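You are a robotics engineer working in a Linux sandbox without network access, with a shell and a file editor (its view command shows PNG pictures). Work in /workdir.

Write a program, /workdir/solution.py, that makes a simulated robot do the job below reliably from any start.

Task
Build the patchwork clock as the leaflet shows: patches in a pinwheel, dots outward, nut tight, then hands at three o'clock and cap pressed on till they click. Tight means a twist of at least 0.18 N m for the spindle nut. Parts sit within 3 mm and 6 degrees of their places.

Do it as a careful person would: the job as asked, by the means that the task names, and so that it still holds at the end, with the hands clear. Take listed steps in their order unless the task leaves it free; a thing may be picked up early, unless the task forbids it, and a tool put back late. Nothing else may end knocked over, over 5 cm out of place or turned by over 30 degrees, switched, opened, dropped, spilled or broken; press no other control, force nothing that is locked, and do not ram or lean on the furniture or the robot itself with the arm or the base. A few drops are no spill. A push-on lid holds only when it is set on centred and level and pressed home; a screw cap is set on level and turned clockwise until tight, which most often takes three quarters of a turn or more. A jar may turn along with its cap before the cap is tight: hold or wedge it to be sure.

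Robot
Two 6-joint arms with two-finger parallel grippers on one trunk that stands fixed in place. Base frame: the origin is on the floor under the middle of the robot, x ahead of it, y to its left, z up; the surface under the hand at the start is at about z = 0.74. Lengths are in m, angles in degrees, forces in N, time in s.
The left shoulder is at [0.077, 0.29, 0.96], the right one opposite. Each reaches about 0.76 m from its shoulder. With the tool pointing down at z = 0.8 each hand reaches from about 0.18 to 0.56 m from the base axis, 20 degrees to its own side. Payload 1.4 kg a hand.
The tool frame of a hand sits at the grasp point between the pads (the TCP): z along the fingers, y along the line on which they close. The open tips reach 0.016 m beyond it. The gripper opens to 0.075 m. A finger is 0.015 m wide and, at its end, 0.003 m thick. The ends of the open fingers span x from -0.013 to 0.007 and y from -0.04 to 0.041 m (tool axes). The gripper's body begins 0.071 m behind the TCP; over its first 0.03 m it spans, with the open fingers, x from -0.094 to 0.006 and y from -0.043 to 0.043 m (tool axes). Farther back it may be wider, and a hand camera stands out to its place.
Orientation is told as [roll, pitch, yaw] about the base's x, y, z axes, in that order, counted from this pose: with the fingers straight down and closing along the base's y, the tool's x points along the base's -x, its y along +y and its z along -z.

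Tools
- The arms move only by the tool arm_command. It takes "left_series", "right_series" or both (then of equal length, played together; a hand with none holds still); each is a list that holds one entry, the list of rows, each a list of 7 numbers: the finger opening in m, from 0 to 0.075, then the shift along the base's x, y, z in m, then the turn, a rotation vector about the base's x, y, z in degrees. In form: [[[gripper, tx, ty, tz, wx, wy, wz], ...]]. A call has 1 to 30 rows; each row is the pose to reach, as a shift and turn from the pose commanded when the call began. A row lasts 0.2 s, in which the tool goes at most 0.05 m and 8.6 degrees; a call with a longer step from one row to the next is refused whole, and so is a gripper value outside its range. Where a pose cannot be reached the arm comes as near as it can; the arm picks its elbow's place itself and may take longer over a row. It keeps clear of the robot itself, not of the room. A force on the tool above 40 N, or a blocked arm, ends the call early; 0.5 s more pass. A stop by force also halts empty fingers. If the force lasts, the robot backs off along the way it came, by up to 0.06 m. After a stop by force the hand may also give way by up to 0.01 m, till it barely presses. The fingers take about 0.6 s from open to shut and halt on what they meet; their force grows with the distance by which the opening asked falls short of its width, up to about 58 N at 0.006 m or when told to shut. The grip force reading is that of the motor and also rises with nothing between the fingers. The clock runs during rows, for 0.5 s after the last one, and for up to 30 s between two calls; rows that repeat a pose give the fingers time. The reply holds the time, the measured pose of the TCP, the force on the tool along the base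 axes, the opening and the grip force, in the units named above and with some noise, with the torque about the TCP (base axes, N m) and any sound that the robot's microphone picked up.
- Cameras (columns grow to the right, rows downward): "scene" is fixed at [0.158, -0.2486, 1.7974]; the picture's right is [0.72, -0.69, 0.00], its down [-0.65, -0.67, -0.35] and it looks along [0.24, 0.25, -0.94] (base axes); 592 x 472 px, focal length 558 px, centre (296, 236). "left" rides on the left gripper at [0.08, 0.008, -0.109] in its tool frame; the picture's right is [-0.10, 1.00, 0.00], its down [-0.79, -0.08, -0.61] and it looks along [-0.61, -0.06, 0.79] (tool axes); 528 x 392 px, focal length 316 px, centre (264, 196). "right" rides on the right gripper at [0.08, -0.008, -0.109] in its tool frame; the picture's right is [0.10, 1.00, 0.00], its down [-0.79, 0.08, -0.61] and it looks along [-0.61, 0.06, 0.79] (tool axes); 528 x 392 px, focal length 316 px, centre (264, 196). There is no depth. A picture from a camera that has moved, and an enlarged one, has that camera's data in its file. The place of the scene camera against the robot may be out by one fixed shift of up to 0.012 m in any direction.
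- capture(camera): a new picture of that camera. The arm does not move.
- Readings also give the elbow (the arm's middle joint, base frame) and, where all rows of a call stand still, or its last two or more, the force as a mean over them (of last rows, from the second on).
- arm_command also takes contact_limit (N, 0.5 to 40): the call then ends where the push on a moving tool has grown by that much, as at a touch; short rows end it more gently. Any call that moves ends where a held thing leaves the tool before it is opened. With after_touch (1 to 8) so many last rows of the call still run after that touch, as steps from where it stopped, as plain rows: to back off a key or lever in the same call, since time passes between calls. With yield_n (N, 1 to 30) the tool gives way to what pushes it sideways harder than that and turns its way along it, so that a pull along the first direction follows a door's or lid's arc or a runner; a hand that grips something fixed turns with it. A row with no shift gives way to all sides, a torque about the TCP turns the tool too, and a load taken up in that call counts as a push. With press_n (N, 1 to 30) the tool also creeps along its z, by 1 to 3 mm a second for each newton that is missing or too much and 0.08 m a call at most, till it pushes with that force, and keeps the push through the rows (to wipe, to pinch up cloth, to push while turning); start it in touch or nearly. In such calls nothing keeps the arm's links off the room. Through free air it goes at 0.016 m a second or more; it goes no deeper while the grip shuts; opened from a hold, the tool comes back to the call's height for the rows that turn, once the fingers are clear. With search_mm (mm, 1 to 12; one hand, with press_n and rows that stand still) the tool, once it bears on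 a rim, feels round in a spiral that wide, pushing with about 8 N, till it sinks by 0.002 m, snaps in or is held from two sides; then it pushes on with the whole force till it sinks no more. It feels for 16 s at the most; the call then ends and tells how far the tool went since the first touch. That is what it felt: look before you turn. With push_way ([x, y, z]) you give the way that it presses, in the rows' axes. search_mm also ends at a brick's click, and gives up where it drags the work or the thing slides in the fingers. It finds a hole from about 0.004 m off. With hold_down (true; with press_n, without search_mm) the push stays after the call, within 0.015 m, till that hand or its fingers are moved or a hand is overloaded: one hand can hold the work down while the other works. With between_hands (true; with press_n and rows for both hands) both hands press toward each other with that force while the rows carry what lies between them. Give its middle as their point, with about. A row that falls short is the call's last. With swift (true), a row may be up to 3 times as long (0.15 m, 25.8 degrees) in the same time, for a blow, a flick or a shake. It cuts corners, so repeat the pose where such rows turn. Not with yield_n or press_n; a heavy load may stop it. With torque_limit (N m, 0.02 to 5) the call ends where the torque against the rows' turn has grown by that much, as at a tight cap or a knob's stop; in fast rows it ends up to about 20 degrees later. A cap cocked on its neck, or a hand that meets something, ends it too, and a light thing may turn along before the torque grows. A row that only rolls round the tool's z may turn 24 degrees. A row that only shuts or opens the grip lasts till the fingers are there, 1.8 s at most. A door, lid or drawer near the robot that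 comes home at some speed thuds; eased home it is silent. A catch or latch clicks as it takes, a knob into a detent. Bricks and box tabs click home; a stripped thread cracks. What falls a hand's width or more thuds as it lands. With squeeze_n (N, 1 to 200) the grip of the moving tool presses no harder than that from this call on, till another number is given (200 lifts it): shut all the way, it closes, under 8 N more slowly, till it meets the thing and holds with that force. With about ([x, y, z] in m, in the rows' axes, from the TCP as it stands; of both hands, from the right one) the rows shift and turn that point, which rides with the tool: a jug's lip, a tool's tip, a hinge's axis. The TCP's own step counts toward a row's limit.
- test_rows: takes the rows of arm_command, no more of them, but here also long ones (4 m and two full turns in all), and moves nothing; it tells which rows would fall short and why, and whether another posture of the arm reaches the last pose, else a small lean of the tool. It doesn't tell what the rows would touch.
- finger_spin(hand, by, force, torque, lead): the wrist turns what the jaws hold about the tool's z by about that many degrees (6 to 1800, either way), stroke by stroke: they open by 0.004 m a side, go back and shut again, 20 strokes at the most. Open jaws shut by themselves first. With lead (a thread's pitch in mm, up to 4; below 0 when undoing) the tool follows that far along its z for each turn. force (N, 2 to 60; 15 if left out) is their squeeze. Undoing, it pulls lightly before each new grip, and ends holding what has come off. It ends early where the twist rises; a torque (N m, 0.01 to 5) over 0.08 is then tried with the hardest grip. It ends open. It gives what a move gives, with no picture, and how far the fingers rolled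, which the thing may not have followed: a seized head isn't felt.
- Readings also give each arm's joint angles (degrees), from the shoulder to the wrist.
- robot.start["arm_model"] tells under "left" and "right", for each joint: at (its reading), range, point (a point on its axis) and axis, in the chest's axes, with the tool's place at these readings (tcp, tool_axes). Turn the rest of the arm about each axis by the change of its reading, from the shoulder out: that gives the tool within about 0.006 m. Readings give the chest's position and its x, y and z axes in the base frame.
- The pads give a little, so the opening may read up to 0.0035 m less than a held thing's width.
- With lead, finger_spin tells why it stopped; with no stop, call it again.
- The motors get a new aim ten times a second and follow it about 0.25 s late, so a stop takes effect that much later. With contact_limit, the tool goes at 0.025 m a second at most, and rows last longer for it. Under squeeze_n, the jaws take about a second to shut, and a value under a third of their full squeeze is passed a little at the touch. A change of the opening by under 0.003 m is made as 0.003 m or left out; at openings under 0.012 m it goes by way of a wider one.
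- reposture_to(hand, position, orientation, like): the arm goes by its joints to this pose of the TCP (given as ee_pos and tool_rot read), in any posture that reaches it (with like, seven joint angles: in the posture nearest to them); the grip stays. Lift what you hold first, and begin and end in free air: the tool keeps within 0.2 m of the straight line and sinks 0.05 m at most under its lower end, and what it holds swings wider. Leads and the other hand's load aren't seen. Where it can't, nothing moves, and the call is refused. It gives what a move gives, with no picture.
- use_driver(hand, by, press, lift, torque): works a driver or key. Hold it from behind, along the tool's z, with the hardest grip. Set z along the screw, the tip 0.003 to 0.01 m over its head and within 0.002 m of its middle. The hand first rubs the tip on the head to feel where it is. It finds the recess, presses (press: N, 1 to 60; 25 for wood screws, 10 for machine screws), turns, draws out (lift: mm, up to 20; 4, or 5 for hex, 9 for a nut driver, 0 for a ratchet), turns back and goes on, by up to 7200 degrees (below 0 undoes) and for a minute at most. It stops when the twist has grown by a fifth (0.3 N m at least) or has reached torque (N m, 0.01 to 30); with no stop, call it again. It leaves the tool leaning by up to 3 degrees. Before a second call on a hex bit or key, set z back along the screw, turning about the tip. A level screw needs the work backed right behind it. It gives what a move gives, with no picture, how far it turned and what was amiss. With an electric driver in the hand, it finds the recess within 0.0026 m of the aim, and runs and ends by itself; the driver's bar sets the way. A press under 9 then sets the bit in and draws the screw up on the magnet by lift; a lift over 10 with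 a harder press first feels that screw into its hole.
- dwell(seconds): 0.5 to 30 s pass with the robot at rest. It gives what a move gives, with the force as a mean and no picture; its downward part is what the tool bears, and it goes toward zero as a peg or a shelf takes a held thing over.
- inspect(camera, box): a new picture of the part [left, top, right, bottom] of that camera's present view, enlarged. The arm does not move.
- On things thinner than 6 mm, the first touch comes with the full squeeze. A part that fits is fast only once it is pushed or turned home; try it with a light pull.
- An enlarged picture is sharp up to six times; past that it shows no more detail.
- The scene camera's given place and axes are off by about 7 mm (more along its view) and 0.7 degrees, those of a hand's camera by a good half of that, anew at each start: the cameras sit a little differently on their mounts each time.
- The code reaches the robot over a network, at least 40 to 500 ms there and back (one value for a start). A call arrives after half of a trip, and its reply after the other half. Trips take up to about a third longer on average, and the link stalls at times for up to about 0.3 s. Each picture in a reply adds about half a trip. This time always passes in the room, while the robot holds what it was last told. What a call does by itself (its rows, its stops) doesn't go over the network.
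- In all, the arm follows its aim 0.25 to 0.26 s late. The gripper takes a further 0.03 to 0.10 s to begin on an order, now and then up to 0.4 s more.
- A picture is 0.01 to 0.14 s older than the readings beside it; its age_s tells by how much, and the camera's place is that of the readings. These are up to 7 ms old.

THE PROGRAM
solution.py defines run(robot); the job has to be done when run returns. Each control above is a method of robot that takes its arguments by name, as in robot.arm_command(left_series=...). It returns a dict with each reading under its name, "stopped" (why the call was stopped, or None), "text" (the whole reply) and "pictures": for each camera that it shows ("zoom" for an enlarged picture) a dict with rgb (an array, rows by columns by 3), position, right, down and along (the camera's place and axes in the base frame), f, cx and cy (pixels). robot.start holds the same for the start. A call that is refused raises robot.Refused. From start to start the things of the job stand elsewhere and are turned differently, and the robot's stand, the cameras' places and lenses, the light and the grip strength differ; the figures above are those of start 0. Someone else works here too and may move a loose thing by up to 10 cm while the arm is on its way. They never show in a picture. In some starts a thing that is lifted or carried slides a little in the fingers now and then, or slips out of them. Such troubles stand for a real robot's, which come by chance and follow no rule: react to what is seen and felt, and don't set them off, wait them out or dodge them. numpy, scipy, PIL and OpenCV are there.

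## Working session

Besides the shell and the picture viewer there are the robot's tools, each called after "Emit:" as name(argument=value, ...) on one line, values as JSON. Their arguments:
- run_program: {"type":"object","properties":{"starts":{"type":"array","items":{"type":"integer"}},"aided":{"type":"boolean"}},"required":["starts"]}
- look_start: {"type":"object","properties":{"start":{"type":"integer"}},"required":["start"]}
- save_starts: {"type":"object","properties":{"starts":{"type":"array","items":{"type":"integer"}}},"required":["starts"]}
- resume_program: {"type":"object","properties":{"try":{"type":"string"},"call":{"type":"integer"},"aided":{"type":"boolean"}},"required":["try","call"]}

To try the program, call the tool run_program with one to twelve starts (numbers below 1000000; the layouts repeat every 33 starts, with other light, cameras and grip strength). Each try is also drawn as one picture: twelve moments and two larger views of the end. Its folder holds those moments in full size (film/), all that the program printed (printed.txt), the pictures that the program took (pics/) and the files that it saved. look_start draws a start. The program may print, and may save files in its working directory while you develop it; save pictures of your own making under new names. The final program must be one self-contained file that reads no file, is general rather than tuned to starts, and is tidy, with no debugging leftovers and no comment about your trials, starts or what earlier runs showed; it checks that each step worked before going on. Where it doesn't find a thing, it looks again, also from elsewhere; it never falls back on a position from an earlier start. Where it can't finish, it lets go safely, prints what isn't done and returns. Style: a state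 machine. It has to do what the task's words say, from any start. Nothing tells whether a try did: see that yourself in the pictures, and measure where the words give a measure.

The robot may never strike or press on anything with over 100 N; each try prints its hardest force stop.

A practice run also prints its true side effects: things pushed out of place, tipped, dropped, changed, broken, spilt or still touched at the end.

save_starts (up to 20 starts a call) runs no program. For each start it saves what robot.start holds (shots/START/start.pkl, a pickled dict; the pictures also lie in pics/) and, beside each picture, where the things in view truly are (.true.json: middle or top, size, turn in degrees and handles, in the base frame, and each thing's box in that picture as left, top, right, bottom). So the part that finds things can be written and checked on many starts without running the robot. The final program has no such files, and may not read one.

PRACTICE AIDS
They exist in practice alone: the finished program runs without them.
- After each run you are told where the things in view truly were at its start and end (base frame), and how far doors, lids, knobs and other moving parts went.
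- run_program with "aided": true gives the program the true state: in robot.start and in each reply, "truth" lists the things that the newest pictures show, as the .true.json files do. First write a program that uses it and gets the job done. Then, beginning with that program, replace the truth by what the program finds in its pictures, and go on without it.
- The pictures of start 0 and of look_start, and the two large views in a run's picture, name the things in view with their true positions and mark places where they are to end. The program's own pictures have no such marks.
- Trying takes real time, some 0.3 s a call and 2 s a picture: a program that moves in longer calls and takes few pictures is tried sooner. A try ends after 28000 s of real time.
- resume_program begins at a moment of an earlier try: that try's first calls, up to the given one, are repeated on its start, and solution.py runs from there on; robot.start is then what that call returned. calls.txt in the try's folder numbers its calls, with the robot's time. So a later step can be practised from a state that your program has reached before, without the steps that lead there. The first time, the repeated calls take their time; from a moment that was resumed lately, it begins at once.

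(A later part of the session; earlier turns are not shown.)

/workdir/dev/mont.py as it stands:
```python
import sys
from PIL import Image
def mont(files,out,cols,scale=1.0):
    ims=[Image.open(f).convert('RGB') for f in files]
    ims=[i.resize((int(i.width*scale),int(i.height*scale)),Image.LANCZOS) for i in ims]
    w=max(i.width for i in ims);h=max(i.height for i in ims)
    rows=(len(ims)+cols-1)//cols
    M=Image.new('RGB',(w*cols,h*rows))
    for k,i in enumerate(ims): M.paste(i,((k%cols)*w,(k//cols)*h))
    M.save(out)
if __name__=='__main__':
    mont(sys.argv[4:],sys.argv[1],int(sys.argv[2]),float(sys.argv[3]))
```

```bash
cd /workdir; cat src/e_world.py
```

```text
from d_arm import *  #DEV


# ---------------------------------------------------------------- the parts and the bench

SNAPPING = ("hand", "cap")
FASTENED = ("nut", *SNAPPING)
PASSED = 1.6  # how far below a ledge a part must be seen to count as past it
POCKET_LEDGES = {"strip": [(6.0, 0.4)], "patch": [(8.4, 1.2), (6.0, 0.4)]}
FAIR, SURE = 0.72, 0.8  # the scores from which a sighting is acted on, and is not doubted
TUMBLED = 52.0  # the tilt from which a part has to be set upright first
PLAY = {"patch": np.array([0.5, 0.5, 0.15, 0.3, 0.3, 1.2]), "nut": np.array([0.2, 0.2, 0.4, 3, 3, 90])}


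class Part:
    """A part, where it is (None while that is unknown) and how it is gripped and seated."""

    def __init__(self, kind, name, shape, seats, tips, hole=0.0, symmetry=360):
        self.kind, self.name, self.shape = kind, name, shape
        self.seats = seats          # poses in the clock's frame, any of which will do
        self.tips = tips            # height of the fingertips over its origin
        self.symmetry = symmetry    # the turn after which it looks the same; 0 if it is round
        self.on_spindle = hole > 0
        # The heights over its seat at which it can catch on the way down, each with the play it has there.
        self.ledges = [(top - seats[0][2, 3], hole - radius) for top, radius in SPINDLE_STEPS
                       if 0 < hole - radius < (5 if top == SPINDLE_TOP else 2.5)] or POCKET_LEDGES[kind]
        self.body = shape.pieces[-1].corners
        self.hub = self.body.mean(0)
        self.foot = shape.corners[:, 2].min()
        self.T = self.seat = self.last_seen = None
        self.belief, self.askew, self.failed_grasps = 0.0, False, []
        self.attempts = self.relays = self.fastenings = 0

    def above(self, seat, height=None):
        """A pose on the way down to a seat; without a height, one that is clear of the spindle."""
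        if height is None:
            height = SPINDLE_TOP + 16 - seat[2, 3] - self.foot
        return shifted(seat, height * Z + unit(seat[:3, 3] * (1, 1, 0)) * np.clip(height / 2 - 5, 0, 8))

    def next_ledge(self, height):
        return next((ledge for ledge in self.ledges if ledge[0] < height + PASSED), self.ledges[-1])

    def sits(self, T, seat, eye):
        """Whether a pose that is seen from a point, both in the clock's frame, is that of a seat but for its turn."""
        shift, sight = (T - seat)[:3, 3], unit(T[:3, 3] - eye)
        shift -= sight * np.clip(shift @ sight, -3, 3)
        return (np.abs(shift) < (1.8, 1.8, 1.2)).all() and tilt_of(T) < (13 if self.on_spindle else 3.5)

    def clamped(self, T, way):
        """What becomes of a pose in the tool's frame when the fingers shut, roughly some way in the part's frame."""
        by_rim = self.kind in FASTENED and abs(way[2]) < 0.8
        across = unit(way * (1, 1, 0)) if by_rim else np.sign(way) * (np.abs(way) == np.abs(way).max())
        R = turn_onto(T[:3, :3] @ across, Y) @ T[:3, :3]
        return pose(R, apply(T, self.hub) * (1, 0, 1) - R @ self.hub)

    def lies_at(self, T, belief=1.0):
        self.T, self.seat, self.belief = T, None, belief

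    def lose(self):
        if self.T is not None:
            self.last_seen = self.T[:3, 3]
        self.lies_at(None, 0.0)

    def resting_rotations(self, tumbled):
        if tumbled:
            leans = [rx(90), rx(180)]
            if self.symmetry == 360:
                leans += [rx(-90), rx(135), rx(-135), ry(90), ry(-90), ry(18), ry(-18), rx(18), rx(-18)]
        elif self.kind == "hand":
            leans = [rx(a) for a in (0, 40, -40, 90, -90, 180)] + [ry(20), ry(-25)]
        else:
            leans = [rx(a) for a in ((0, 43, -43) if self.kind == "strip" else (0,))]
        return [rz(yaw) @ lean for lean in leans for yaw in range(0, 360 if tumbled else self.symmetry or 1, 10)]

    def turned_like(self, T, other):
        """Of the poses that look the same as T, the one nearest to another."""
        yaw = yaw_of(inv(T) @ other)
        return T @ pose(rz(yaw - wrap(yaw, self.symmetry) if self.symmetry else yaw))

    def upright(self, T):
        """The square and the nut are alike on both faces; a round part is taken to lean along its x."""
        if self.kind in ("square", "nut") and T[2, 2] < 0:
            T = T @ pose(rx(180), 2 * self.shape.middle)
        return T if self.symmetry else T @ pose(rz(math.atan2(T[2, 1], T[2, 0]) / DEG))


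def parts_in_order():
    def seats(x, y, z, yaws):
        return [pose(rz(yaw), rz(yaw) @ (x, y, z)) for yaw in yaws]

    quarters, all_round = range(0, 360, 90), range(0, 360, 15)
    return [
        Part("square", "centre square", square_shape(), seats(0, 0, 0, np.add(quarters, 1.5)), 10, 5.65, 90),
        *[Part("strip", f"strip {i + 1}", strip_shape(), seats(PITCH, 0, 0, quarters), 1.5) for i in range(4)],
        *[Part("patch", f"{colour} patch", patch_shape(colour), seats(PITCH, PITCH, 0, [-90 * i]), 9.5)
          for i, colour in enumerate(("red", "teal", "yellow", "blue"))],
        Part("nut", "nut", nut_shape(), seats(0, 0, 18, all_round), 2, 5.53, 0),
        Part("hand", "hour hand", hand_shape(8.95, 3.88, 32.3, 6.37, 45.85), seats(0, 0, 29, [-90]), 1.5, 3.84),
        Part("hand", "minute hand", hand_shape(7.95, 2.85, 48, 3.9, 67.8), seats(0, 0, 39, [0]), 1.5, 2.86),
        Part("cap", "cap", cap_shape(), seats(0, 0, 49, all_round), 1.5, 1.85, 0),
    ]


class Slab:
    """A level board or bar on which parts lie."""

    def __init__(self, T, half):
        self.T, self.half = T, np.array(half, float)
        across = [np.linspace(-half, half, int(half / 2) + 1) for half in self.half]
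        self.skin = apply(T, at_height(np.array(list(itertools.product(*across))), 0))

    def level(self, points, margin):
        inside = (np.abs(apply(inv(self.T), points)[:, :2]) < self.half + margin).all(1)
        return np.where(inside, self.T[2, 3], TABLE)


class Bench:
    """What is known of the things on the table."""

    CELLS = np.mgrid[150:750:2.0, -550:600:2.0, TABLE + 6:TABLE + 7].T[0].swapaxes(0, 1)
    TAB = at_height(np.array(list(itertools.product((97, 101), (-10, -7, 7, 10)))), -7)

    def __init__(self):
        self.parts, self.clock_shape = parts_in_order(), clock_shape()
        self.clock, self.clock_lost, self.tab_votes = None, True, np.zeros(4)
        self.slabs, self.board_edges = [], np.zeros((2, *self.CELLS.shape[:2]), np.float32)
        self.false_alarms = []

    def bodies(self, but, clock=None):
        """The shapes and poses of the known things but one; the clock may be supposed to be at another pose."""
        clock = self.clock if clock is None else clock
        things = [(part.shape, part.T if part.seat is None else clock @ part.seat) for part in self.parts]
        return [(shape, T) for shape, T in things + [(self.clock_shape, clock)] if T is not None and shape is not but]

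    def hulls(self, but, near, clock=None):
        return [hull for shape, T in self.bodies(but, clock) if norm(T[:3, 3] - near) < 150 for hull in shape.hulls(T)]

    def obstacles(self, but=None):
        return np.vstack([apply(T, shape.skin) for shape, T in self.bodies(but)] + [slab.skin for slab in self.slabs])

    def level(self, points, margin=0.0):
        return np.max([np.full(len(points), TABLE)] + [slab.level(points, margin) for slab in self.slabs], axis=0)

    def over_clock(self, point, margin=0.0):
        return np.abs(apply(inv(self.clock), point)[:2]).max() < 82 + margin

    def near_leaflet(self, points):
        """The leaflet leans back behind the parts board."""
        return (points[:, 0] > self.slabs[1].T[0, 3] + 200 + 0.25 * (points[:, 2] - TABLE)).any()

    def on_leaflet(self, point):
        """Whether a thing that seems to lie at a point is one of the leaflet's pictures."""
        x, y, _ = point - (self.slabs[0].T + self.slabs[1].T)[:3, 3] / 2
        return x > 175 and abs(y) < 250

    def seated(self, kind):
        return [part for part in self.parts if part.seat is not None and part.kind == kind]

    def free_seats(self, part):
        taken = [other.seat for other in self.seated("strip") if part.kind == "strip"]
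        return [seat for seat in part.seats if all(norm(seat[:3, 3] - T[:3, 3]) > 10 for T in taken)]

    def seat_near(self, part):
        """The free seat in which a part may be sitting already, if any."""
        T = inv(self.clock) @ part.T
        if part.fastenings or part.kind not in FASTENED:
            return next((seat for seat in self.free_seats(part) if norm((seat - T)[:3, 3]) < 8), None)
        return None

    def threaded(self, part, T):
        """Whether the spindle goes through the part at a pose."""
        x, y, z = apply(inv(self.clock), T[:3, 3])
        return part.on_spindle and math.hypot(x, y) < part.body[:, 0].max() - 1 and z < SPINDLE_TOP - 1

    # The clock

    def clock_fit(self, view, clock, slack):
        """Fits the clock near a pose; the patches and the nut that sit on it count within their play."""
        T, seated = inv(view.camera) @ clock, [part for part in self.parts if part.seat is not None]
        things = [(self.clock_shape, np.eye(4), np.zeros(6))]
        things += [(part.shape, part.seat, PLAY[part.kind]) for part in seated if part.kind in PLAY]
        views = [view.behind(self.hulls(shape, clock[:3, 3], clock)) for shape, _, _ in things]
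        for reach in (slack, 2)[:len(things)]:
            fits = [Fit(seen, shape, T @ seat, reach, (reach, 2)) for seen, (shape, seat, _) in zip(views, things)]
            shown = [(fit, play) for fit, (_, _, play) in zip(fits, things) if fit.share_seen > 0.05]
            T = fused(T, [(fit, play) for fit, play in shown if fit.score > 0.5])
        show("clock", *fits)  #DEV
        fits[0].T, fits[0].score = T, np.median([fit.score for fit, _ in shown] or 0)
        return fits[0]

    def adopt_clock(self, fits):
        fit = max((fit for fit in fits if fit.score > 0.55), key=by_score, default=None)
        if fit:
            self.clock, self.clock_lost = levelled(fit.in_room), False
        return fit

    def track_clock(self, view):
        """Looks for the clock where it is thought to be, then anywhere, then on rings round that place."""
        def on_ring(radius, count, slack=5):
            return self.adopt_clock([self.clock_fit(view, shifted(self.clock, shift), slack)
                                     for shift in at_height(circle(radius, count), 0)])

        return on_ring(0, 1, 3) or self.find_clock(view) or on_ring(8, 6) or on_ring(17, 12) or on_ring(26, 18)

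    def find_clock(self, view):
        """Looks for the clock anywhere in a view; it is taken to have turned as little as can be."""
        yaw = 0 if self.clock is None else yaw_of(self.clock)
        return self.adopt_clock(self.clock_fit(view, T @ pose(rz(90 * round(wrap(yaw - yaw_of(T)) / 90))), 4)
                                for T in clock_guesses(view))

    def note_tab(self, fit):
        for quarter in range(4):
            points = apply(fit.in_room @ pose(rz(90 * quarter)), self.TAB)
            self.tab_votes[quarter] += (fit.view.shows(points) * (fit.view.colour_at("red", points) - 0.4)).mean()

    # The boards

    def note_boards(self, view):
        cells = self.CELLS.reshape(-1, 3)
        image = sample(view.image, view.project(apply(inv(view.camera), self.CELLS))) + 10
        rays = unit(apply(inv(view.camera), cells))
        clock = self.clock_shape.pieces[-1].moved(inv(view.camera) @ self.clock)
        seen = (view.shows(cells) & np.isinf(clock.entry(rays, 3))).reshape(image.shape[:2])
        seen = cv2.erode(seen.astype(np.uint8), np.ones((5, 5), np.uint8))
        self.board_edges += edge_field(np.log(image[..., 0]) - 0.7 * np.log(image[..., 2]), seen, 0.02), seen

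    def map_boards(self):
        """The patch board lies left of the clock; the parts board, with a bar along its near side, right of it."""
        field = cv2.GaussianBlur(self.board_edges[0] / (self.board_edges[1] + 0.5), (0, 0), 0.8)
        middles, self.slabs = self.CELLS[80:-80, 80:-80], []
        for half, side in ((100, 1), (115, -1)):
            found = []
            for yaw in range(-20, 21):
                outline = rectangle(half, half) @ rz(yaw)[:2, :2].T / 2 + 80
                drawn = cv2.fillConvexPoly(np.zeros((161, 161), np.float32),
                                           np.rint(outline[:, ::-1] * 8).astype(np.int32), 1, shift=3)
                match = cv2.matchTemplate(field, drawn, cv2.TM_CCORR)
                match *= (middles[..., 1] - self.clock[1, 3]) * side > 80
                found.append((match.max(), yaw, tuple(middles.reshape(-1, 3)[match.argmax()])))
            _, yaw, middle = max(found)
            self.slabs.append(Slab(pose(rz(yaw), middle), (half, half)))
            note("board", max(found)[0], yaw, np.array(middle))  #DEV
        self.slabs.append(Slab(self.slabs[1].T @ pose(p=(-95, 0, 7)), (11, 101)))

    # The loose parts

    def scan(self, arm, wanted=None):
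        """Checks the things that an arm's camera shows, and looks there for the missing ones."""
        view = arm.look()
        eye = view.camera[:3, 3]
        if view.shows(apply(self.clock, RIM_DOTS)).sum() >= 4 and angle(eye - self.clock[:3, 3], Z) < 62:
            self.track_clock(view)
        for part in self.parts:
            if part.T is not None and view.shows(apply(part.T, part.shape.corners)).all():
                behind = view.behind(self.hulls(part.shape, part.T[:3, 3]))
                fit = followed(behind, part.shape, part.T, 12)
                if fit.score < 0.4 and fit.share_seen > 0.8 and angle(eye - part.T[:3, 3], Z) < 65:
                    note("lost", part.name, fit.score)  #DEV
                    part.lose()
        for colour in dict.fromkeys(part.shape.colour for part in self.sought()):
            tumbled = wanted is not None and wanted.shape.colour == colour
            area = np.prod(np.ptp(self.sought(colour)[0].shape.corners, axis=0)[:2])
            places = [place for place in spots(view, colour, TABLE + 14, 0.07 * area, 2.5 * area)
                      if on_bench(place) and not self.on_leaflet(place) and not self.explained(view, place, colour)]
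            for place in places[:6]:
                raised = eye + (place - eye) * (CLOCK_FLOOR + 22 - eye[2]) / (place[2] - eye[2])
                for spot in [raised] * int(self.over_clock(raised, 10)) + [place]:
                    if self.sought(colour) and not self.explained(view, spot, colour):
                        self.identify(arm, spot, self.sought(colour), tumbled)
        show("scan", view=view)  #DEV

    def close_look(self, arm, part, T, slack, spread=(4, 4)):
        """Fits a part near a pose in an enlarged picture."""
        view = arm.zoom(apply(T, part.shape.corners), 6 + slack).behind(self.hulls(part.shape, T[:3, 3]))
        fit = followed(view, part.shape, T, slack, spread)
        if fit.score < 0.55 or fit.body_score < 0.3 or slack > 2:
            fit = polished(fit)
        show(part.name, fit)  #DEV
        return fit

    def recheck_round(self, arm, part, sighted):
        """Maps a part and its neighbours anew; the shift that they have in common is the arm's own error."""
        seen = {part: sighted}
        for other in self.parts:
            if other is not part and other.T is not None:
                T = shifted(other.T, (sighted - part.T)[:3, 3])
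                corners = apply(T, other.shape.corners)
                if norm(corners - sighted[:3, 3], axis=1).min() < 60 and arm.shows(corners).mean() > 0.7:
                    fit = self.close_look(arm, other, T, 5)
                    if fit.score > 0.55:
                        seen[other] = other.turned_like(fit.in_room, T)
                    elif fit.score < 0.3 and fit.share_seen > 0.7:
                        note("lost near", other.name, fit.score)  #DEV
                        other.lose()
        drift = np.median([(T - each.T)[:3, 3] for each, T in seen.items()], axis=0)
        for each, T in seen.items():
            each.T = self.rested(each, shifted(T, -drift))

    def sought(self, colour=None):
        """The parts that are missing or in doubt, the most doubtful first."""
        return sorted((part for part in self.parts if part.seat is None and part.belief < SURE
                       and colour in (None, part.shape.colour)), key=lambda part: part.belief)

    def explained(self, view, place, colour):
        """Whether a spot of colour belongs to a thing that is known already."""
        hulls = [Hull(apply(T, shape.corners)) for shape, T in self.bodies(self.clock_shape)
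                 if shape.colour == colour or not self.over_clock(T[:3, 3])]
        hulls += self.clock_shape.hulls(self.clock)[:1]
        into_camera = inv(view.camera)
        ray = unit(apply(into_camera, place))[None]
        return np.isfinite(first_hit([hull.moved(into_camera) for hull in hulls], ray, 2))[0]

    def identify(self, arm, place, candidates, tumbled):
        """Takes a close look at a place and records the candidate that lies there, if any."""
        view = arm.zoom(place[None], 0.75 * max(part.shape.span for part in candidates) + 6)
        found = []
        for part in {part.shape.span: part for part in reversed(candidates)}.values():
            behind = view.behind(self.hulls(part.shape, place))
            for lean in {False, tumbled}:
                starts = guesses(view, part.shape, place, part.resting_rotations(lean))
                fits = [Fit(behind, part.shape, T, 3) for T in starts[:8 if lean or part.kind == "hand" else 3]]
                fit = max(fits, key=lambda fit: fit.score + 2 * self.credit(part, fit))
                if fit.score > 0.3:
                    fit = polished(right_way_up(fit))
                    found.append((self.credit(part, fit) - 0.05 * lean, fit, part))
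                    keep(f"identify {part.name} {lean}", view=fit.view, T=fit.T, belief=found[-1][0], index=self.parts.index(part))  #DEV
                    note("identify", part.name, lean, fit.score, fit.body_score, fit.share_seen, found[-1][0], fit.in_room[:3, 3], tilt_of(fit.in_room))  #DEV
        belief, fit, part = max(found, key=lambda entry: entry[0], default=(0, None, None))
        show("identify " + candidates[0].name, *[fit] if fit else [], view=view)  #DEV
        if belief > 0.5 and belief > part.belief + 0.08:
            part.lies_at(self.rested(part, part.upright(fit.in_room)), belief)

    def credit(self, part, fit):
        """A fit's score, lessened by what speaks against the part lying so."""
        T, place = fit.in_room, fit.in_room[:3, 3]
        height = apply(T, part.shape.corners)[:, 2].min() - TABLE
        highest = 62 + 25 * self.threaded(part, T) if self.over_clock(place, 10) else 22
        edge_on = part.kind in ("nut", "hand") and part.shape.edge_on(fit.T)
        faint = part.kind == "hand" and fit.standout < 0.25 and not fit.outlines_blade
        if fit.share_seen < 0.7 or not -14 < height < highest or edge_on or faint or self.on_leaflet(place):
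            return 0.0
        alarms = sum(kind == part.kind and norm((place - other)[:2]) < 25 for kind, other in self.false_alarms)
        propped = tilt_of(T) > TUMBLED and abs(wrap(tilt_of(T), 90)) > 10
        return min(fit.score, fit.body_score + 0.2) - 0.1 * min(alarms, 2) - 0.1 * propped

    def doubt(self, part):
        """Drops a part from the map, and notes that its place may have been a false alarm."""
        self.false_alarms.append((part.kind, part.T[:3, 3]))
        part.lose()

    def rested(self, part, T):
        """A seen pose, moved up or down until the part rests on what is under it."""
        if tilt_of(T) < (10 if part.kind == "cap" else 4):
            T = pose(turn_onto(T[:3, 2], Z) @ T[:3, :3], T[:3, 3])
        if self.over_clock(T[:3, 3], 10):
            return T
        points = apply(T, part.shape.skin)
        rises = [(self.level(points, margin) - points[:, 2]).max() for margin in (-5, 5)]
        return shifted(T, Z * np.clip(np.clip(0, *rises), -7, 14))
```

```bash
cd /workdir; cat src/d_arm.py; sed -n 700,730p src/g_job.py
```

```text
from c_vision import *  #DEV


# ---------------------------------------------------------------- the arms

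LOWEST = np.array([-120, -80, 24, -85, -85, -115])
HIGHEST = np.array([120, 112, 168, 85, 85, 115])
# The leads that keep a joint sliding and creeping, and the least one-row pulse that moves it; forward, then backward.
SLIDING = np.array([[0.55, 1.6, 0.85, 1.4, 1.3, 0.9], [0.55, 2.0, 1.2, 1.35, 1.3, 0.95]])
CREEPING = np.array([[0.6, 1.8, 0.85, 1.2, 1.25, 0.85], [0.6, 2.5, 1.15, 1.35, 1.25, 0.9]])
BREAKAWAY = np.array([[0.9, 2.5, 1.3, 1.4, 1.6, 1.1], [0.9, 3.1, 1.5, 1.3, 1.6, 1.1]])
PULSE_GAIN = np.array([0.55, 0.85, 0.85, 0.45, 0.5, 0.55])
STIFFNESS = np.array([80, 80, 80, 10, 10, 10]) * DEG
WIDE_OPEN = 75.0
TIPS = 12 * Z  # the point between the fingertips, in the tool's frame


class Trouble(Exception):
    """A step did not work."""


class Stopped(Trouble):
    """A move was ended early by what the arm felt."""


def linkage(side, q):
    """A point on each joint's axis, the axes, and the tool's pose."""
    R1 = rz(q[0])
    R2 = R1 @ ry(q[1])
    R3 = R2 @ ry(q[2] - 90)
    R4 = R3 @ ry(q[3] - 90)
    R5 = R4 @ rx(q[4])
    R = R5 @ rz(q[5]) @ DOWN
    points = np.cumsum([(60, 300 * side, 960), R1[:, 0] * 20, R2[:, 2] * 264, R3 @ (245, 0, 60),
                        R4[:, 2] * -74, (0, 0, 0), R @ (44, 0, 166.3)], axis=0)
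    return points[:6], np.array([Z, R1[:, 1], R1[:, 1], R1[:, 1], R4[:, 0], R5[:, 2]]), pose(R, points[6])


def forward(side, q):
    return linkage(side, q)[2]


def inverse(side, T):
    """The joint angles that give a pose of the tool, or None if it is too far away."""
    upper, fore = 264, math.hypot(245, 60)
    wrist = T[:3, 3] - T[:3, :3] @ (44, 0, 166.3) - (60, 300 * side, 960)
    swing = math.atan2(wrist[1], wrist[0]) / DEG
    M = rz(-swing) @ T[:3, :3] @ DOWN
    pitch = math.atan2(M[0, 2], M[2, 2])
    out, up = math.hypot(*wrist[:2]) + 74 * math.sin(pitch) - 20, wrist[2] + 74 * math.cos(pitch)
    bend = (out ** 2 + up ** 2 - upper ** 2 - fore ** 2) / (2 * upper * fore)
    if abs(bend) > 1:
        return None
    bend = math.acos(bend)
    shoulder = math.atan2(out, up) - math.atan2(fore * math.sin(bend), upper + fore * math.cos(bend))
    elbow = bend + math.atan2(60, 245)
    return np.array([swing * DEG, shoulder, elbow, pitch + math.pi - shoulder - elbow,
                     math.atan2(-M[1, 2], math.hypot(M[1, 0], M[1, 1])), math.atan2(M[1, 0], M[1, 1])]) / DEG


def jacobian(side, q, point):
    points, axes, _ = linkage(side, q)
    return np.c_[np.cross(axes, point - points) * DEG, axes].T


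def drag(leads, q, direction):
    """The leads that move the joints some way at some angles; the shoulder's friction grows with the arm's reach."""
    points = linkage(1, q)[0]
    load = (1, 0.27 + norm((points[3] - points[1])[:2]) / 590, 1, 1, 1, 1)
    return np.where(direction > 0, *leads) * np.clip(direction / 0.03, -1, 1) * load


def camera_pose(picture):
    u, _, v = np.linalg.svd(np.array([picture["right"], picture["down"], picture["along"]]).T)
    return pose(u @ v, np.array(picture["position"]) * 1000)


class Arm:
    """One arm, steered joint by joint so that each joint's friction can be allowed for."""

    def __init__(self, robot, name):
        self.robot, self.name, self.side = robot, name, 1 if name == "left" else -1
        self.sliding, self.creeping, self.breakaway = SLIDING.copy(), CREEPING.copy(), BREAKAWAY.copy()
        self.offsets, self.boost, self.bracing = np.zeros(6), np.zeros(6), {-1: 0.0, 0: 0.0, 1: 0.0}
        self.opening, self.clicked = WIDE_OPEN, False
        self._read(robot.start)
        self.aim, self.first_picture = self.q, robot.start["pictures"][name]
        self.mount = inv(self.tool) @ camera_pose(self.first_picture)
        self.rest = inverse(self.side, pose(DOWN, (250, 400 * self.side, 970)))

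    def _read(self, reply):
        def reading(key):
            return np.array(reply[f"{self.name}_{key}"], float)

        roll, pitch, yaw = reading("tool_rot")
        T = pose(rz(yaw) @ ry(pitch) @ rx(roll) @ DOWN, reading("ee_pos") * 1000)
        q = (np.delete(reading("joint angles"), 2) - (0, 0, 0, 0, 90, 0)) * (-self.side, 1, 1, 1, self.side, self.side)
        J = jacobian(self.side, q, T[:3, 3])
        self.q = q + np.linalg.solve(J.T @ J + 4 * np.eye(6), J.T @ step_between(forward(self.side, q), T))
        self.width, self.twist = 1000 * float(reading("grip_width")), reading("ft_torque")[2]
        self.force, self.torque = reading("ft_force"), reading("ft_torque")  #DEV
        self.clicked |= any(sound in str(reply.get("heard")) for sound in ("snap", "click"))
        heard(self, reply)  #DEV

    @property
    def tool(self):
        return self.tool_at(self.q)

    @property
    def tips(self):
        return apply(self.tool, TIPS)

    @property
    def camera(self):
        return self.tool @ self.mount

    @property
    def empty(self):
        return self.width < 1

    def tool_at(self, q):
        return forward(self.side, q + self.offsets)

    def joints_for(self, T):
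        q = inverse(self.side, T)
        if q is None or (q - self.offsets < LOWEST).any() or (q - self.offsets > HIGHEST).any():
            return None
        return q - self.offsets

    def jacobian(self, point):
        return jacobian(self.side, self.q + self.offsets, point)

    def lead_for(self, point, force, q):
        """How far the joints' aims must lead at some angles to push a point down with a force."""
        return -force / 1000 / DEG * jacobian(self.side, q + self.offsets, point)[2] / STIFFNESS

    def synchronise(self):
        """Aims the arm at where it stands, so that the aim is known."""
        T = forward(self.side, self.q)
        R = T[:3, :3] @ DOWN
        angles = [math.atan2(R[2, 1], R[2, 2]) / DEG, -math.asin(R[2, 0]) / DEG, math.atan2(R[1, 0], R[0, 0]) / DEG]
        self.aim = self.q
        self._read(self.robot.reposture_to(hand=self.name, position=(T[:3, 3] / 1000).tolist(), orientation=angles))

    def spaced(self, start, targets, pace=44.0, turn_pace=7.8):
        """The targets, with rows put between them so that none is too long."""
        rows = []
        for target in targets:
            step = np.abs(target - start).max() / 15
            for q in (start, target):
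                speed = jacobian(self.side, q, forward(self.side, q)[:3, 3]) @ (target - start)
                step = max(step, norm(speed[:3]) / pace, norm(speed[3:]) / turn_pace)
            rows += list(np.linspace(start, target, int(step) + 2)[1:])
            start = target
        return rows

    def play(self, aims, **options):
        """Aims the joints at each of the given angles in turn, a row each."""
        aims = self.spaced(self.aim, np.clip(aims, LOWEST - 3, HIGHEST + 3))
        while aims:
            start, rows = forward(self.side, self.aim), []
            while aims and len(rows) < 30 and not (rows and norm(rows[-1][4:]) > 165):
                self.aim = aims.pop(0)
                step = step_between(start, forward(self.side, self.aim))
                rows.append([self.opening / 1000, *(step[:3] / 1000).tolist(), *step[3:].tolist()])
            reply = self.robot.arm_command(**{f"{self.name}_series": [rows]}, **options)
            self._read(reply)
            if reply["stopped"] or "out of reach" in reply["text"]:
                self.synchronise()
                aims = self.spaced(self.aim, aims)
            if reply["stopped"]:
                raise Stopped(f"the {self.name} arm was stopped: {reply['stopped']}")

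    def sinking(self, point):
        """How a point that rides with the tool moves for each millimetre that the shoulder alone lowers it."""
        way = self.jacobian(point)[:3, 1]
        return way / -way[2]

    def sink(self, point, depth, force):
        """Lowers a point from the shoulder by a depth, pushes with a force and eases off; tells how far it sank."""
        before, shoulder, rate = self.q, np.eye(6)[1], self.jacobian(point)[2]
        start, lead = before + drag(self.sliding, before, shoulder), self.lead_for(point, force, before)
        end = start - shoulder * depth / rate[1]
        self.play([*np.linspace(start, end, 3), *np.linspace(end, end + lead, 4 + int(force / 6))[1:], end + lead])
        note("  sank", depth, force, self.q - before, self.jacobian(point)[:3] @ (self.q - before), self.force)  #DEV
        self.play([self.q])
        return rate @ (before - self.q)

    def circling(self, point, step, count):
        """Joint angles that take the tool clockwise round and down a thread through a point, as far as it can go."""
        path, tool = [], shifted(self.tool, -point)
        for turned in step * np.arange(1, count + 1):
            q = self.joints_for(pose(rz(-turned), point - Z * THREAD_LEAD * turned / 360) @ tool)
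            if q is None or (q < LOWEST + 4).any():
                break
            path.append(q)
        return path

    def bear_along(self, path, point, force, **options):
        """Moves through joint angles while pushing a point down; the push stays."""
        steps = np.diff(path, axis=0, prepend=[self.q])
        aims = [q + drag(self.sliding, q, step) + self.lead_for(point, force, q) for q, step in zip(path, steps)]
        self.play(aims + aims[-1:], **options)

    def glide(self, targets, pace=30.0, free=True):
        """Moves through joint targets with a lead against friction, which moves in free air refine."""
        if np.abs(targets - self.q).max() < 6:
            path, leads, usual = np.linspace(self.q, targets[-1], 6)[1:], self.creeping, CREEPING
        else:
            path, leads, usual = np.array(self.spaced(self.q, targets, pace, 6.5)), self.sliding, SLIDING
        steps = np.diff(path, axis=0, prepend=[self.q])
        aims = [q + drag(leads, q, step) for q, step in zip(path, steps)]
        q0 = self.q  #DEV
        self.play([self.q + 0.7 * drag(leads, self.q, steps[0])] + aims + [aims[-1], path[-1]])
        moved("glide", self, q0, path, leads.copy(), free)  #DEV
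        if free:
            for joint in np.flatnonzero(np.abs(steps[-3:].sum(0)) * (np.abs(steps[-1]) > 0.1) > 0.8):
                way = int(steps[-1, joint] < 0)
                leads[way, joint] += 0.25 * np.clip((path[-1] - self.q)[joint] * (1 - 2 * way), -0.6, 0.6)
            np.clip(leads, 0.4 * usual, 1.8 * usual, out=leads)

    def line_to(self, T, pace=12.0, free=True):
        start = self.tool
        step = step_between(start, T)
        shares = np.linspace(0, 1, int(max(norm(step[:3]) / pace, norm(step[3:]) / 6)) + 2)[1:]
        path = [inverse(self.side, stepped(start, step * share)) for share in shares]
        if any(q is None for q in path):
            raise Trouble("a straight move is out of reach")
        self.glide([q - self.offsets for q in path], pace * 1.2, free)

    def nudge(self, change, free=True):
        """Moves joints by less than their dead bands, with a pulse of one row."""
        start, sign = self.q, np.sign(change) * (np.abs(change) > 0.025)
        boost = np.maximum(self.boost * sign, 0) * (not free)
        pulse = drag(self.breakaway, start, sign) + sign * (boost + np.abs(change) / PULSE_GAIN)
        # A jerk of the shoulder shakes a stretched elbow loose, unless that is braced against it.
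        pulse[2] += self.bracing[sign[1]]
        self.play([start, start + pulse, start + change])
        if not sign[2]:
            self.bracing[sign[1]] = np.clip(pulse[2] - 0.4 * np.clip(self.q[2] - start[2], -1.2, 1.2), -1, 1)
        self.boost = sign * np.minimum(boost + 0.3, 1.2) * ((self.q - start) * sign < 0.3 * np.abs(change))
        moved("nudge", self, start, change, self.breakaway.copy(), free)  #DEV
        if free:
            for joint in np.flatnonzero(sign):
                short = (start + change - self.q)[joint] * sign[joint] / PULSE_GAIN[joint]
                self.breakaway[int(sign[joint] < 0), joint] += 0.5 * np.clip(short, -0.6, 0.6)
            self.breakaway = np.clip(self.breakaway, 0.5 * BREAKAWAY, 1.9 * BREAKAWAY)

    def correct(self, point, error, tolerance, free=True):
        """Moves a point that rides with the tool by a small step, with the finest joints that will do."""
        if norm(error[:3]) > 10 or norm(error[3:]) > 5:
            self.line_to(stepped(pose(p=point), error) @ shifted(self.tool, -point), 8, free)
            return
        J, wanted = self.jacobian(point) / tolerance[:, None], error / tolerance
        for joints in ([3, 4], [3, 4, 5], [0, 3, 4, 5], [1, 3, 4], [1, 3, 4, 5], [0, 1, 3, 4, 5], list(range(6))):
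            change, A = np.zeros(6), J[:, joints]
            change[joints] = np.linalg.solve(A.T @ A + 0.01 * np.eye(len(joints)), A.T @ wanted)
            if np.abs(J @ change - wanted).max() < 0.85:
                break
        if np.abs(change).max() > 1.5:
            self.glide([self.q + change], 8, free)
        else:
            self.nudge(change, free)

    def open_to(self, opening):
        self.opening = min(opening, WIDE_OPEN)
        self.play([self.q] * 3)

    def grip(self, squeeze):
        self.opening, self.clicked = 0.0, False
        self.play([self.q] * 7, squeeze_n=squeeze)

    def _view(self, picture):
        return View(picture, self.camera, gripper_hulls(self.width, inv(self.mount)))

    def shows(self, points):
        return self._view(self.first_picture).shows(points)

    def look(self):
        return self._view(self.robot.capture(camera=self.name)["pictures"][self.name])

    def zoom(self, points, margin):
        """An enlarged picture that holds some points of the room and a margin round them."""
        full, points = self.first_picture, apply(inv(self.camera), points)
        centre = np.array([full["cx"], full["cy"]])
        pixels = full["f"] * points[:, :2] / np.maximum(points[:, 2:], 1) + centre
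        half = np.ptp(pixels, axis=0) / 2 + margin * full["f"] / max(points[:, 2].mean(), 1)
        half = centre * np.clip((half / centre).max(), 1 / 6, 1)
        middle = np.clip((pixels.min(0) + pixels.max(0)) / 2, half, 2 * centre - half)
        box = [round(value) for value in (*(middle - half), *(middle + half))]
        return self._view(self.robot.inspect(camera=self.name, box=box)["pictures"]["zoom"])


def fit_offsets(arms, sightings):
    """Sets the joint offsets and camera tilts with which all sightings of the clock agree; gives the misfit."""
    tips = pose(p=15 * Z)

    def settings(x, arm):
        own = x[4:].reshape(2, 9)[arms.index(arm)]
        return own[:6], tips @ pose(turn(own[6:])) @ inv(tips) @ arm.mount

    def residuals(x):
        clock, rows = pose(rz(x[3]), x[:3] + CLOCK_FLOOR * Z), []
        for arm, q, T in sightings:
            offsets, mount = settings(x, arm)
            rows += list(step_between(clock, forward(arm.side, q + offsets) @ mount @ T) * (1, 1, 1, 4, 4, 4))
        return np.r_[rows, x[2] / 0.3, x[4:] / np.tile([2] * 6 + [0.4] * 3, 2)]

    if any(sum(seen is arm for seen, _, _ in sightings) < 2 for arm in arms):
        raise Trouble("too few views of the clock")
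    arm, q, T = sightings[0]
    first = arm.tool_at(q) @ arm.mount @ T
    result = least_squares(residuals, np.r_[first[:2, 3], 0, yaw_of(first), np.zeros(18)], loss="soft_l1", f_scale=2)
    for arm in arms:
        arm.offsets, arm.mount = settings(result.x, arm)
    note("offsets", result.x, result.fun[:6 * len(sightings)].reshape(-1, 6).std(0))  #DEV
    return np.abs(result.fun[:6 * len(sightings)]).max()
        undone = [part.name for part in self.bench.parts if part.seat is None or part.askew]
        print("Not done: " + ", ".join(undone) + "." if undone else "The clock is built.")


def run(robot):
    job = Job(robot)
    job.run(job.begin)
```

```bash
cd /workdir; cat dev/stub_drop.py dev/tr dev/st.py dev/dm.py; python3 dev/st.py 045; grep -n "PART cap\|TROUBLE\|DROP" runs/045_start150/trace.txt | tail -50
```

```text
import sys; sys.path.insert(0,'/workdir/dev')
from devsol import *
import time,g_job
T0=time.time();S={'done':set()}
def hook(job,state):
    if job.troubles>=30 or time.time()-T0>9000: raise StopIteration
plain=Job.bring
def bring(self):
    p,arm=self.part,self.arm
    if p.name not in S['done']:
        S['done'].add(p.name)
        if S['rng'].random()<.45:
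            goal=arm.joints_for(self.bench.clock@p.above(self.choice.T)@inv(self.held))
            self.rise();q=self.rising(arm.q+(goal-arm.q)*S['rng'].uniform(0,.8))[-1]
            q=q+np.r_[0,0,0,S['rng'].uniform(-12,12,2),0];self.travel(q)
            arm.opening=arm.width+12;arm.play([arm.q,arm.q+(0,0,0,3,5,0),arm.q+(0,0,0,6,10,0)]);arm.opening=0;arm.play([arm.q]*6)
            note('DROPPED',p.name,arm.tool[:3,3])
            raise Trouble('practice drop')
    return plain(self)
Job.bring=bring
def run(robot):
    S['rng']=np.random.default_rng(int(abs(sum(robot.start['left_ee_pos'])+sum(robot.start['pictures']['scene']['position']))*1e5))
    main(robot,hook=hook)
#!/bin/bash
# tr RUN from to [regex] [width]
awk -v a=$2 -v b=$3 '{n=substr($1,2)+0} n>=a && n<=b' /workdir/runs/$1/trace.txt | grep -E "${4:-.}" | sed -E 's/  +/ /g; s/\[ /[/g; s/ \]/]/g; s/ cpu .*//' | cut -c1-${5:-150}
import sys,glob,re
for d in sorted(glob.glob('/workdir/runs/'+sys.argv[1]+'*')):
    parts=[('-',0)];tr=[];v='';st='';last=0
    for l in open(d+'/trace.txt'):
        m=re.match(r'\[(\d+)\] (.*)',l)
        if not m: continue
        last=n=int(m[1]);t=m[2].split()
        if not t: continue
        if t[0]=='STATE': st=t[1]
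        if t[0]=='PART':
            nm=t[1][:3] if t[1]!='strip' else 'st'+t[2]
            if nm!=parts[-1][0]: parts.append((nm,n))
        if t[0]=='TROUBLE': tr.append(f'{n}:{st}')
        if t[0]=='VERDICT': v=m[2]
    print(d.split('start')[1],' '.join(f'{a}@{n}' for a,n in parts[1:]),'end',last,'|',' '.join(tr),'|',v)
import sys,glob,os
from mont import mont
# dm.py rundir from to [pattern] [step]
d=glob.glob('/workdir/runs/'+sys.argv[1])[0];a,b=int(sys.argv[2]),int(sys.argv[3]);pat=sys.argv[4] if len(sys.argv)>4 else ''
F=[f for f in sorted(glob.glob(d+'/dbg/*.jpg')) if a<=int(os.path.basename(f).split('_')[0])<=b and pat in os.path.basename(f)]
n=int(sys.argv[5]) if len(sys.argv)>5 else 9
if len(F)>n: F=[F[round(i*(len(F)-1)/(n-1))] for i in range(n)]
mont(F,'/workdir/dev/m1.png',3 if n<=9 else 4,1.0 if n<=9 else .75)
150 cen@158 st1@257 st2@325 st3@459 st4@530 red@611 tea@793 yel@862 blu@930 nut@1029 hou@1262 min@1414 cap@1474 end 2973 | 369:bring 477:bring 632:bring 712:bring 1279:bring 1520:bring 1715:insert 1892:insert 1913:insert 1934:insert 2121:insert 2148:insert 2176:insert 2371:insert 2405:insert 2425:insert 2617:insert 2636:insert 2665:insert 2891:insert 2939:insert 2962:insert | VERDICT BAD seen 13 ['cap 228.3/0/0']
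151 cen@153 st1@216 st2@262 st3@388 st4@434 red@475 tea@560 yel@612 end 1020 | 300:bring 643:bring 649:plan 653:plan 669:plan 685:plan 701:plan 717:plan 733:plan 753:plan 769:plan 785:plan 813:plan 833:plan 849:plan 865:plan 885:plan 901:plan 917:plan 933:plan 953:plan 969:plan 985:plan 1001:plan 1017:plan | VERDICT BAD seen 13 ['patch 236.3/-4/0', 'patch 252.9/1/0', 'nut 265.4/0/0', 'hand 173.5/50/0', 'hand 300.9/5/16', 'cap 304.3/0/0']
152 cen@160 st1@280 st2@360 st3@449 st4@505 red@582 tea@638 yel@765 blu@870 nut@1044 hou@1303 min@1399 cap@1443 end 1532 | 183:bring 679:bring 814:bring 899:bring 1071:bring 1322:bring 1460:bring | VERDICT OK
153 cen@143 st1@317 st2@403 st3@462 end 867 | 172:bring 199:pick 479:bring 484:plan 500:plan 516:plan 536:plan 552:plan 568:plan 584:plan 600:plan 628:plan 644:plan 660:plan 676:plan 692:plan 708:plan 728:plan 744:plan 764:plan 784:plan 800:plan 816:plan 832:plan 848:plan 864:plan | VERDICT BAD seen 11 ['patch 160.0/13/0', 'patch 323.2/116/0', 'patch 250.3/97/0', 'patch 293.3/-55/0', 'strip 239.1/107/37', 'nut 235.3/0/0', 'hand 159.8/167/0', 'hand 295.7/177/12']
154 cen@159 st1@238 st2@351 end 834 | 282:bring 374:bring 504:pick | VERDICT BAD seen 13 ['patch 170.5/-119/0', 'patch 342.5/83/0', 'patch 204.4/-66/0', 'patch 305.0/97/0', 'strip 125.4/-177/0', 'strip 226.0/89/0', 'strip 268.3/-165/90', 'nut 179.8/0/0', 'hand 164.0/1/0', 'hand 296.5/128/0', 'cap 329.5/0/0']
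155 cen@164 st1@252 st2@403 st3@541 st4@630 red@673 end 1006 | 281:bring 431:bring 567:bring 716:bring 803:plan 818:plan 841:plan 868:plan 889:plan 914:plan 937:plan 954:plan 977:plan | VERDICT BAD seen 13 ['patch 358.0/166/0', 'patch 299.7/-48/0', 'patch 262.7/-104/0', 'patch 317.0/141/0', 'nut 244.7/0/0', 'hand 152.2/5/0', 'hand 285.7/-11/90', 'cap 344.1/0/0']
268:[369] DROPPED strip 2 [351.52  11.97 857.08]
269:[369] TROUBLE practice drop
358:[477] DROPPED strip 3 [ 461.92 -208.54  835.84]
359:[477] TROUBLE practice drop
488:[632] DROPPED red patch [394.84 237.63 892.62]
489:[632] TROUBLE practice drop
557:[712] TROUBLE the left arm was stopped: stopped in row 5 (left hand): the held thing left the tool; the commanded pose is now the measured one
993:[1279] DROPPED hour hand [471.48  81.76 868.88]
994:[1279] TROUBLE practice drop
1161:[1474] PART cap 1
1178:[1495] PART cap 2
1195:[1520] DROPPED cap [392.51  94.05 875.61]
1196:[1520] TROUBLE practice drop
1199:[1521] PART cap 3
1353:[1715] TROUBLE the cap does not go in
1359:[1723] PART cap 5
1500:[1892] TROUBLE the cap does not go in
1519:[1913] TROUBLE the cap does not go in
1538:[1934] TROUBLE the cap does not go in
1544:[1942] PART cap 9
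1688:[2121] TROUBLE the cap does not go in
1711:[2148] TROUBLE the cap does not go in
1734:[2176] TROUBLE the cap does not go in
1740:[2184] PART cap 13
1892:[2371] TROUBLE the cap does not go in
1918:[2405] TROUBLE the cap does not go in
1937:[2425] TROUBLE the cap does not go in
1943:[2433] PART cap 17
2092:[2617] TROUBLE the cap does not go in
2110:[2636] TROUBLE the cap does not go in
2133:[2665] TROUBLE the cap does not go in
2139:[2673] PART cap 21
2309:[2891] TROUBLE the cap does not go in
2343:[2939] TROUBLE the cap does not go in
2363:[2962] TROUBLE the cap does not go in
2369:[2970] PART cap 25
```

```bash
cd /workdir; dev/tr 045_start150 1520 1640 "identify|STATE|held|insert|plan|approach" 170 | head -60; cd dev; python3 dm.py 045_start150 1520 1620 "cap" 9
```

```text
[1520] STATE recover t 2069.60
[1521] STATE choose t 2070.80
[1521] STATE find t 2070.80
[1525] identify cap False 0.79 0.82 1.00 0.79 [361.7 44.5 743.68] 3.04
[1525] identify cap True 0.82 0.77 1.00 0.77 [359.3 45.17 756.76] 173.67
[1525] STATE verify t 2074.60
[1525] STATE plan t 2074.60
[1525] plan left 0.83 open 29.98 [-0.35 -0.35 17.3] q [-45.51 40.11 104.34 36.99 -1.18 -103.21] pitch -0.00
[1525] STATE approach t 2074.60
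[1528] approach 0.80 [0. 0. 0. 0. 0. -0.] [-0.2 0.4 0.73 0.25 -3.95 0.] 0.01
[1528] STATE pick t 2082.80
[1541] held 0.85 0.58 [-0.86 -0.09 0.2 -0.04 -7.76 0.09] w 12.20
[1541] STATE carry t 2097.40
[1541] STATE bring t 2097.40
[1544] held 0.77 0.56 [0.17 0.1 -0.18 -0.44 0.15 -0.01] w 12.20
[1546] held 0.75 0.56 [0.04 -0. -0.04 -0. 0.06 -0.] w 12.20
[1546] STATE align t 2102.90
[1564] held 0.85 0.58 [0.11 -0.08 -0.24 0.39 -0.23 0.01] w 12.20
[1565] STATE insert t 2121.00
[1570] held 0.85 0.58 [-0.03 -0.01 0.04 0.15 -0.01 0.] w 12.20
[1571] insert [0.64 -0.24 -7.18 0.48 0.83 -0.] gap 1.18 depth 0.00 sight [0.32 0.43 -0.84]
[1571] STATE align t 2127.60
[1573] held 0.82 0.58 [-0.04 -0. 0.06 -0.04 -0.01 -0.] w 12.20
[1576] STATE insert t 2131.70
[1581] held 0.83 0.58 [0.01 0.01 -0.01 -0.06 -0. -0.] w 12.20
[1582] insert [-0.27 0.13 -6.33 0.69 0.91 0.] gap 0.33 depth 0.98 sight [0.32 0.43 -0.84]
[1582] STATE align t 2138.00
[1584] held 0.85 0.58 [0.03 -0.01 -0.05 0.07 -0.01 0.] w 12.20
[1593] held 0.84 0.58 [-0.03 -0. 0.05 0. -0.03 0.] w 12.20
[1594] STATE insert t 2147.50
[1599] held 0.84 0.57 [0.04 0.01 -0.05 0.05 -0. 0.] w 12.20
[1600] insert [0.1 0.06 -6.19 0.69 0.91 0.] gap 0.19 depth 1.26 sight [0.32 0.43 -0.84]
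[1600] STATE align t 2154.10
[1602] held 0.83 0.57 [-0.05 -0.01 0.08 0.04 0.04 0.] w 12.20
[1605] held 0.85 0.57 [0.02 -0. -0.05 -0.01 -0.01 -0.] w 12.20
[1606] STATE insert t 2158.20
[1611] held 0.84 0.57 [0.02 0.01 -0.02 -0.07 -0.01 -0.] w 12.20
[1612] insert [-0.38 -0.61 -5.96 0.54 1.06 0.] gap -0.04 depth 1.41 sight [0.32 0.43 -0.84]
[1612] STATE align t 2164.80
[1614] held 0.84 0.58 [0.04 -0.01 -0.07 0.02 -0.01 0.] w 12.20
[1615] STATE insert t 2166.90
[1620] held 0.85 0.58 [-0.03 -0. 0.05 -0.01 -0.01 -0.] w 12.20
[1621] insert [0.9 0.1 -6.02 0.79 0.75 0.] gap 0.02 depth 1.38 sight [0.32 0.43 -0.85]
[1621] STATE align t 2173.50
[1623] held 0.83 0.58 [-0.04 0. 0.05 0. -0.02 0.] w 12.20
[1626] held 0.82 0.58 [-0.04 -0. 0.06 -0.01 0.03 -0.] w 12.20
[1631] STATE insert t 2181.40
[1636] held 0.83 0.57 [0.02 0. -0.03 0.03 -0.02 0.] w 12.20
[1637] insert [-0.76 0.48 -5.98 0.74 0.91 0.] gap -0.02 depth 1.40 sight [0.32 0.43 -0.84]
[1637] STATE align t 2187.70
[1639] held 0.86 0.57 [0.06 -0.02 -0.12 0.1 -0.04 0.] w 12.20
```

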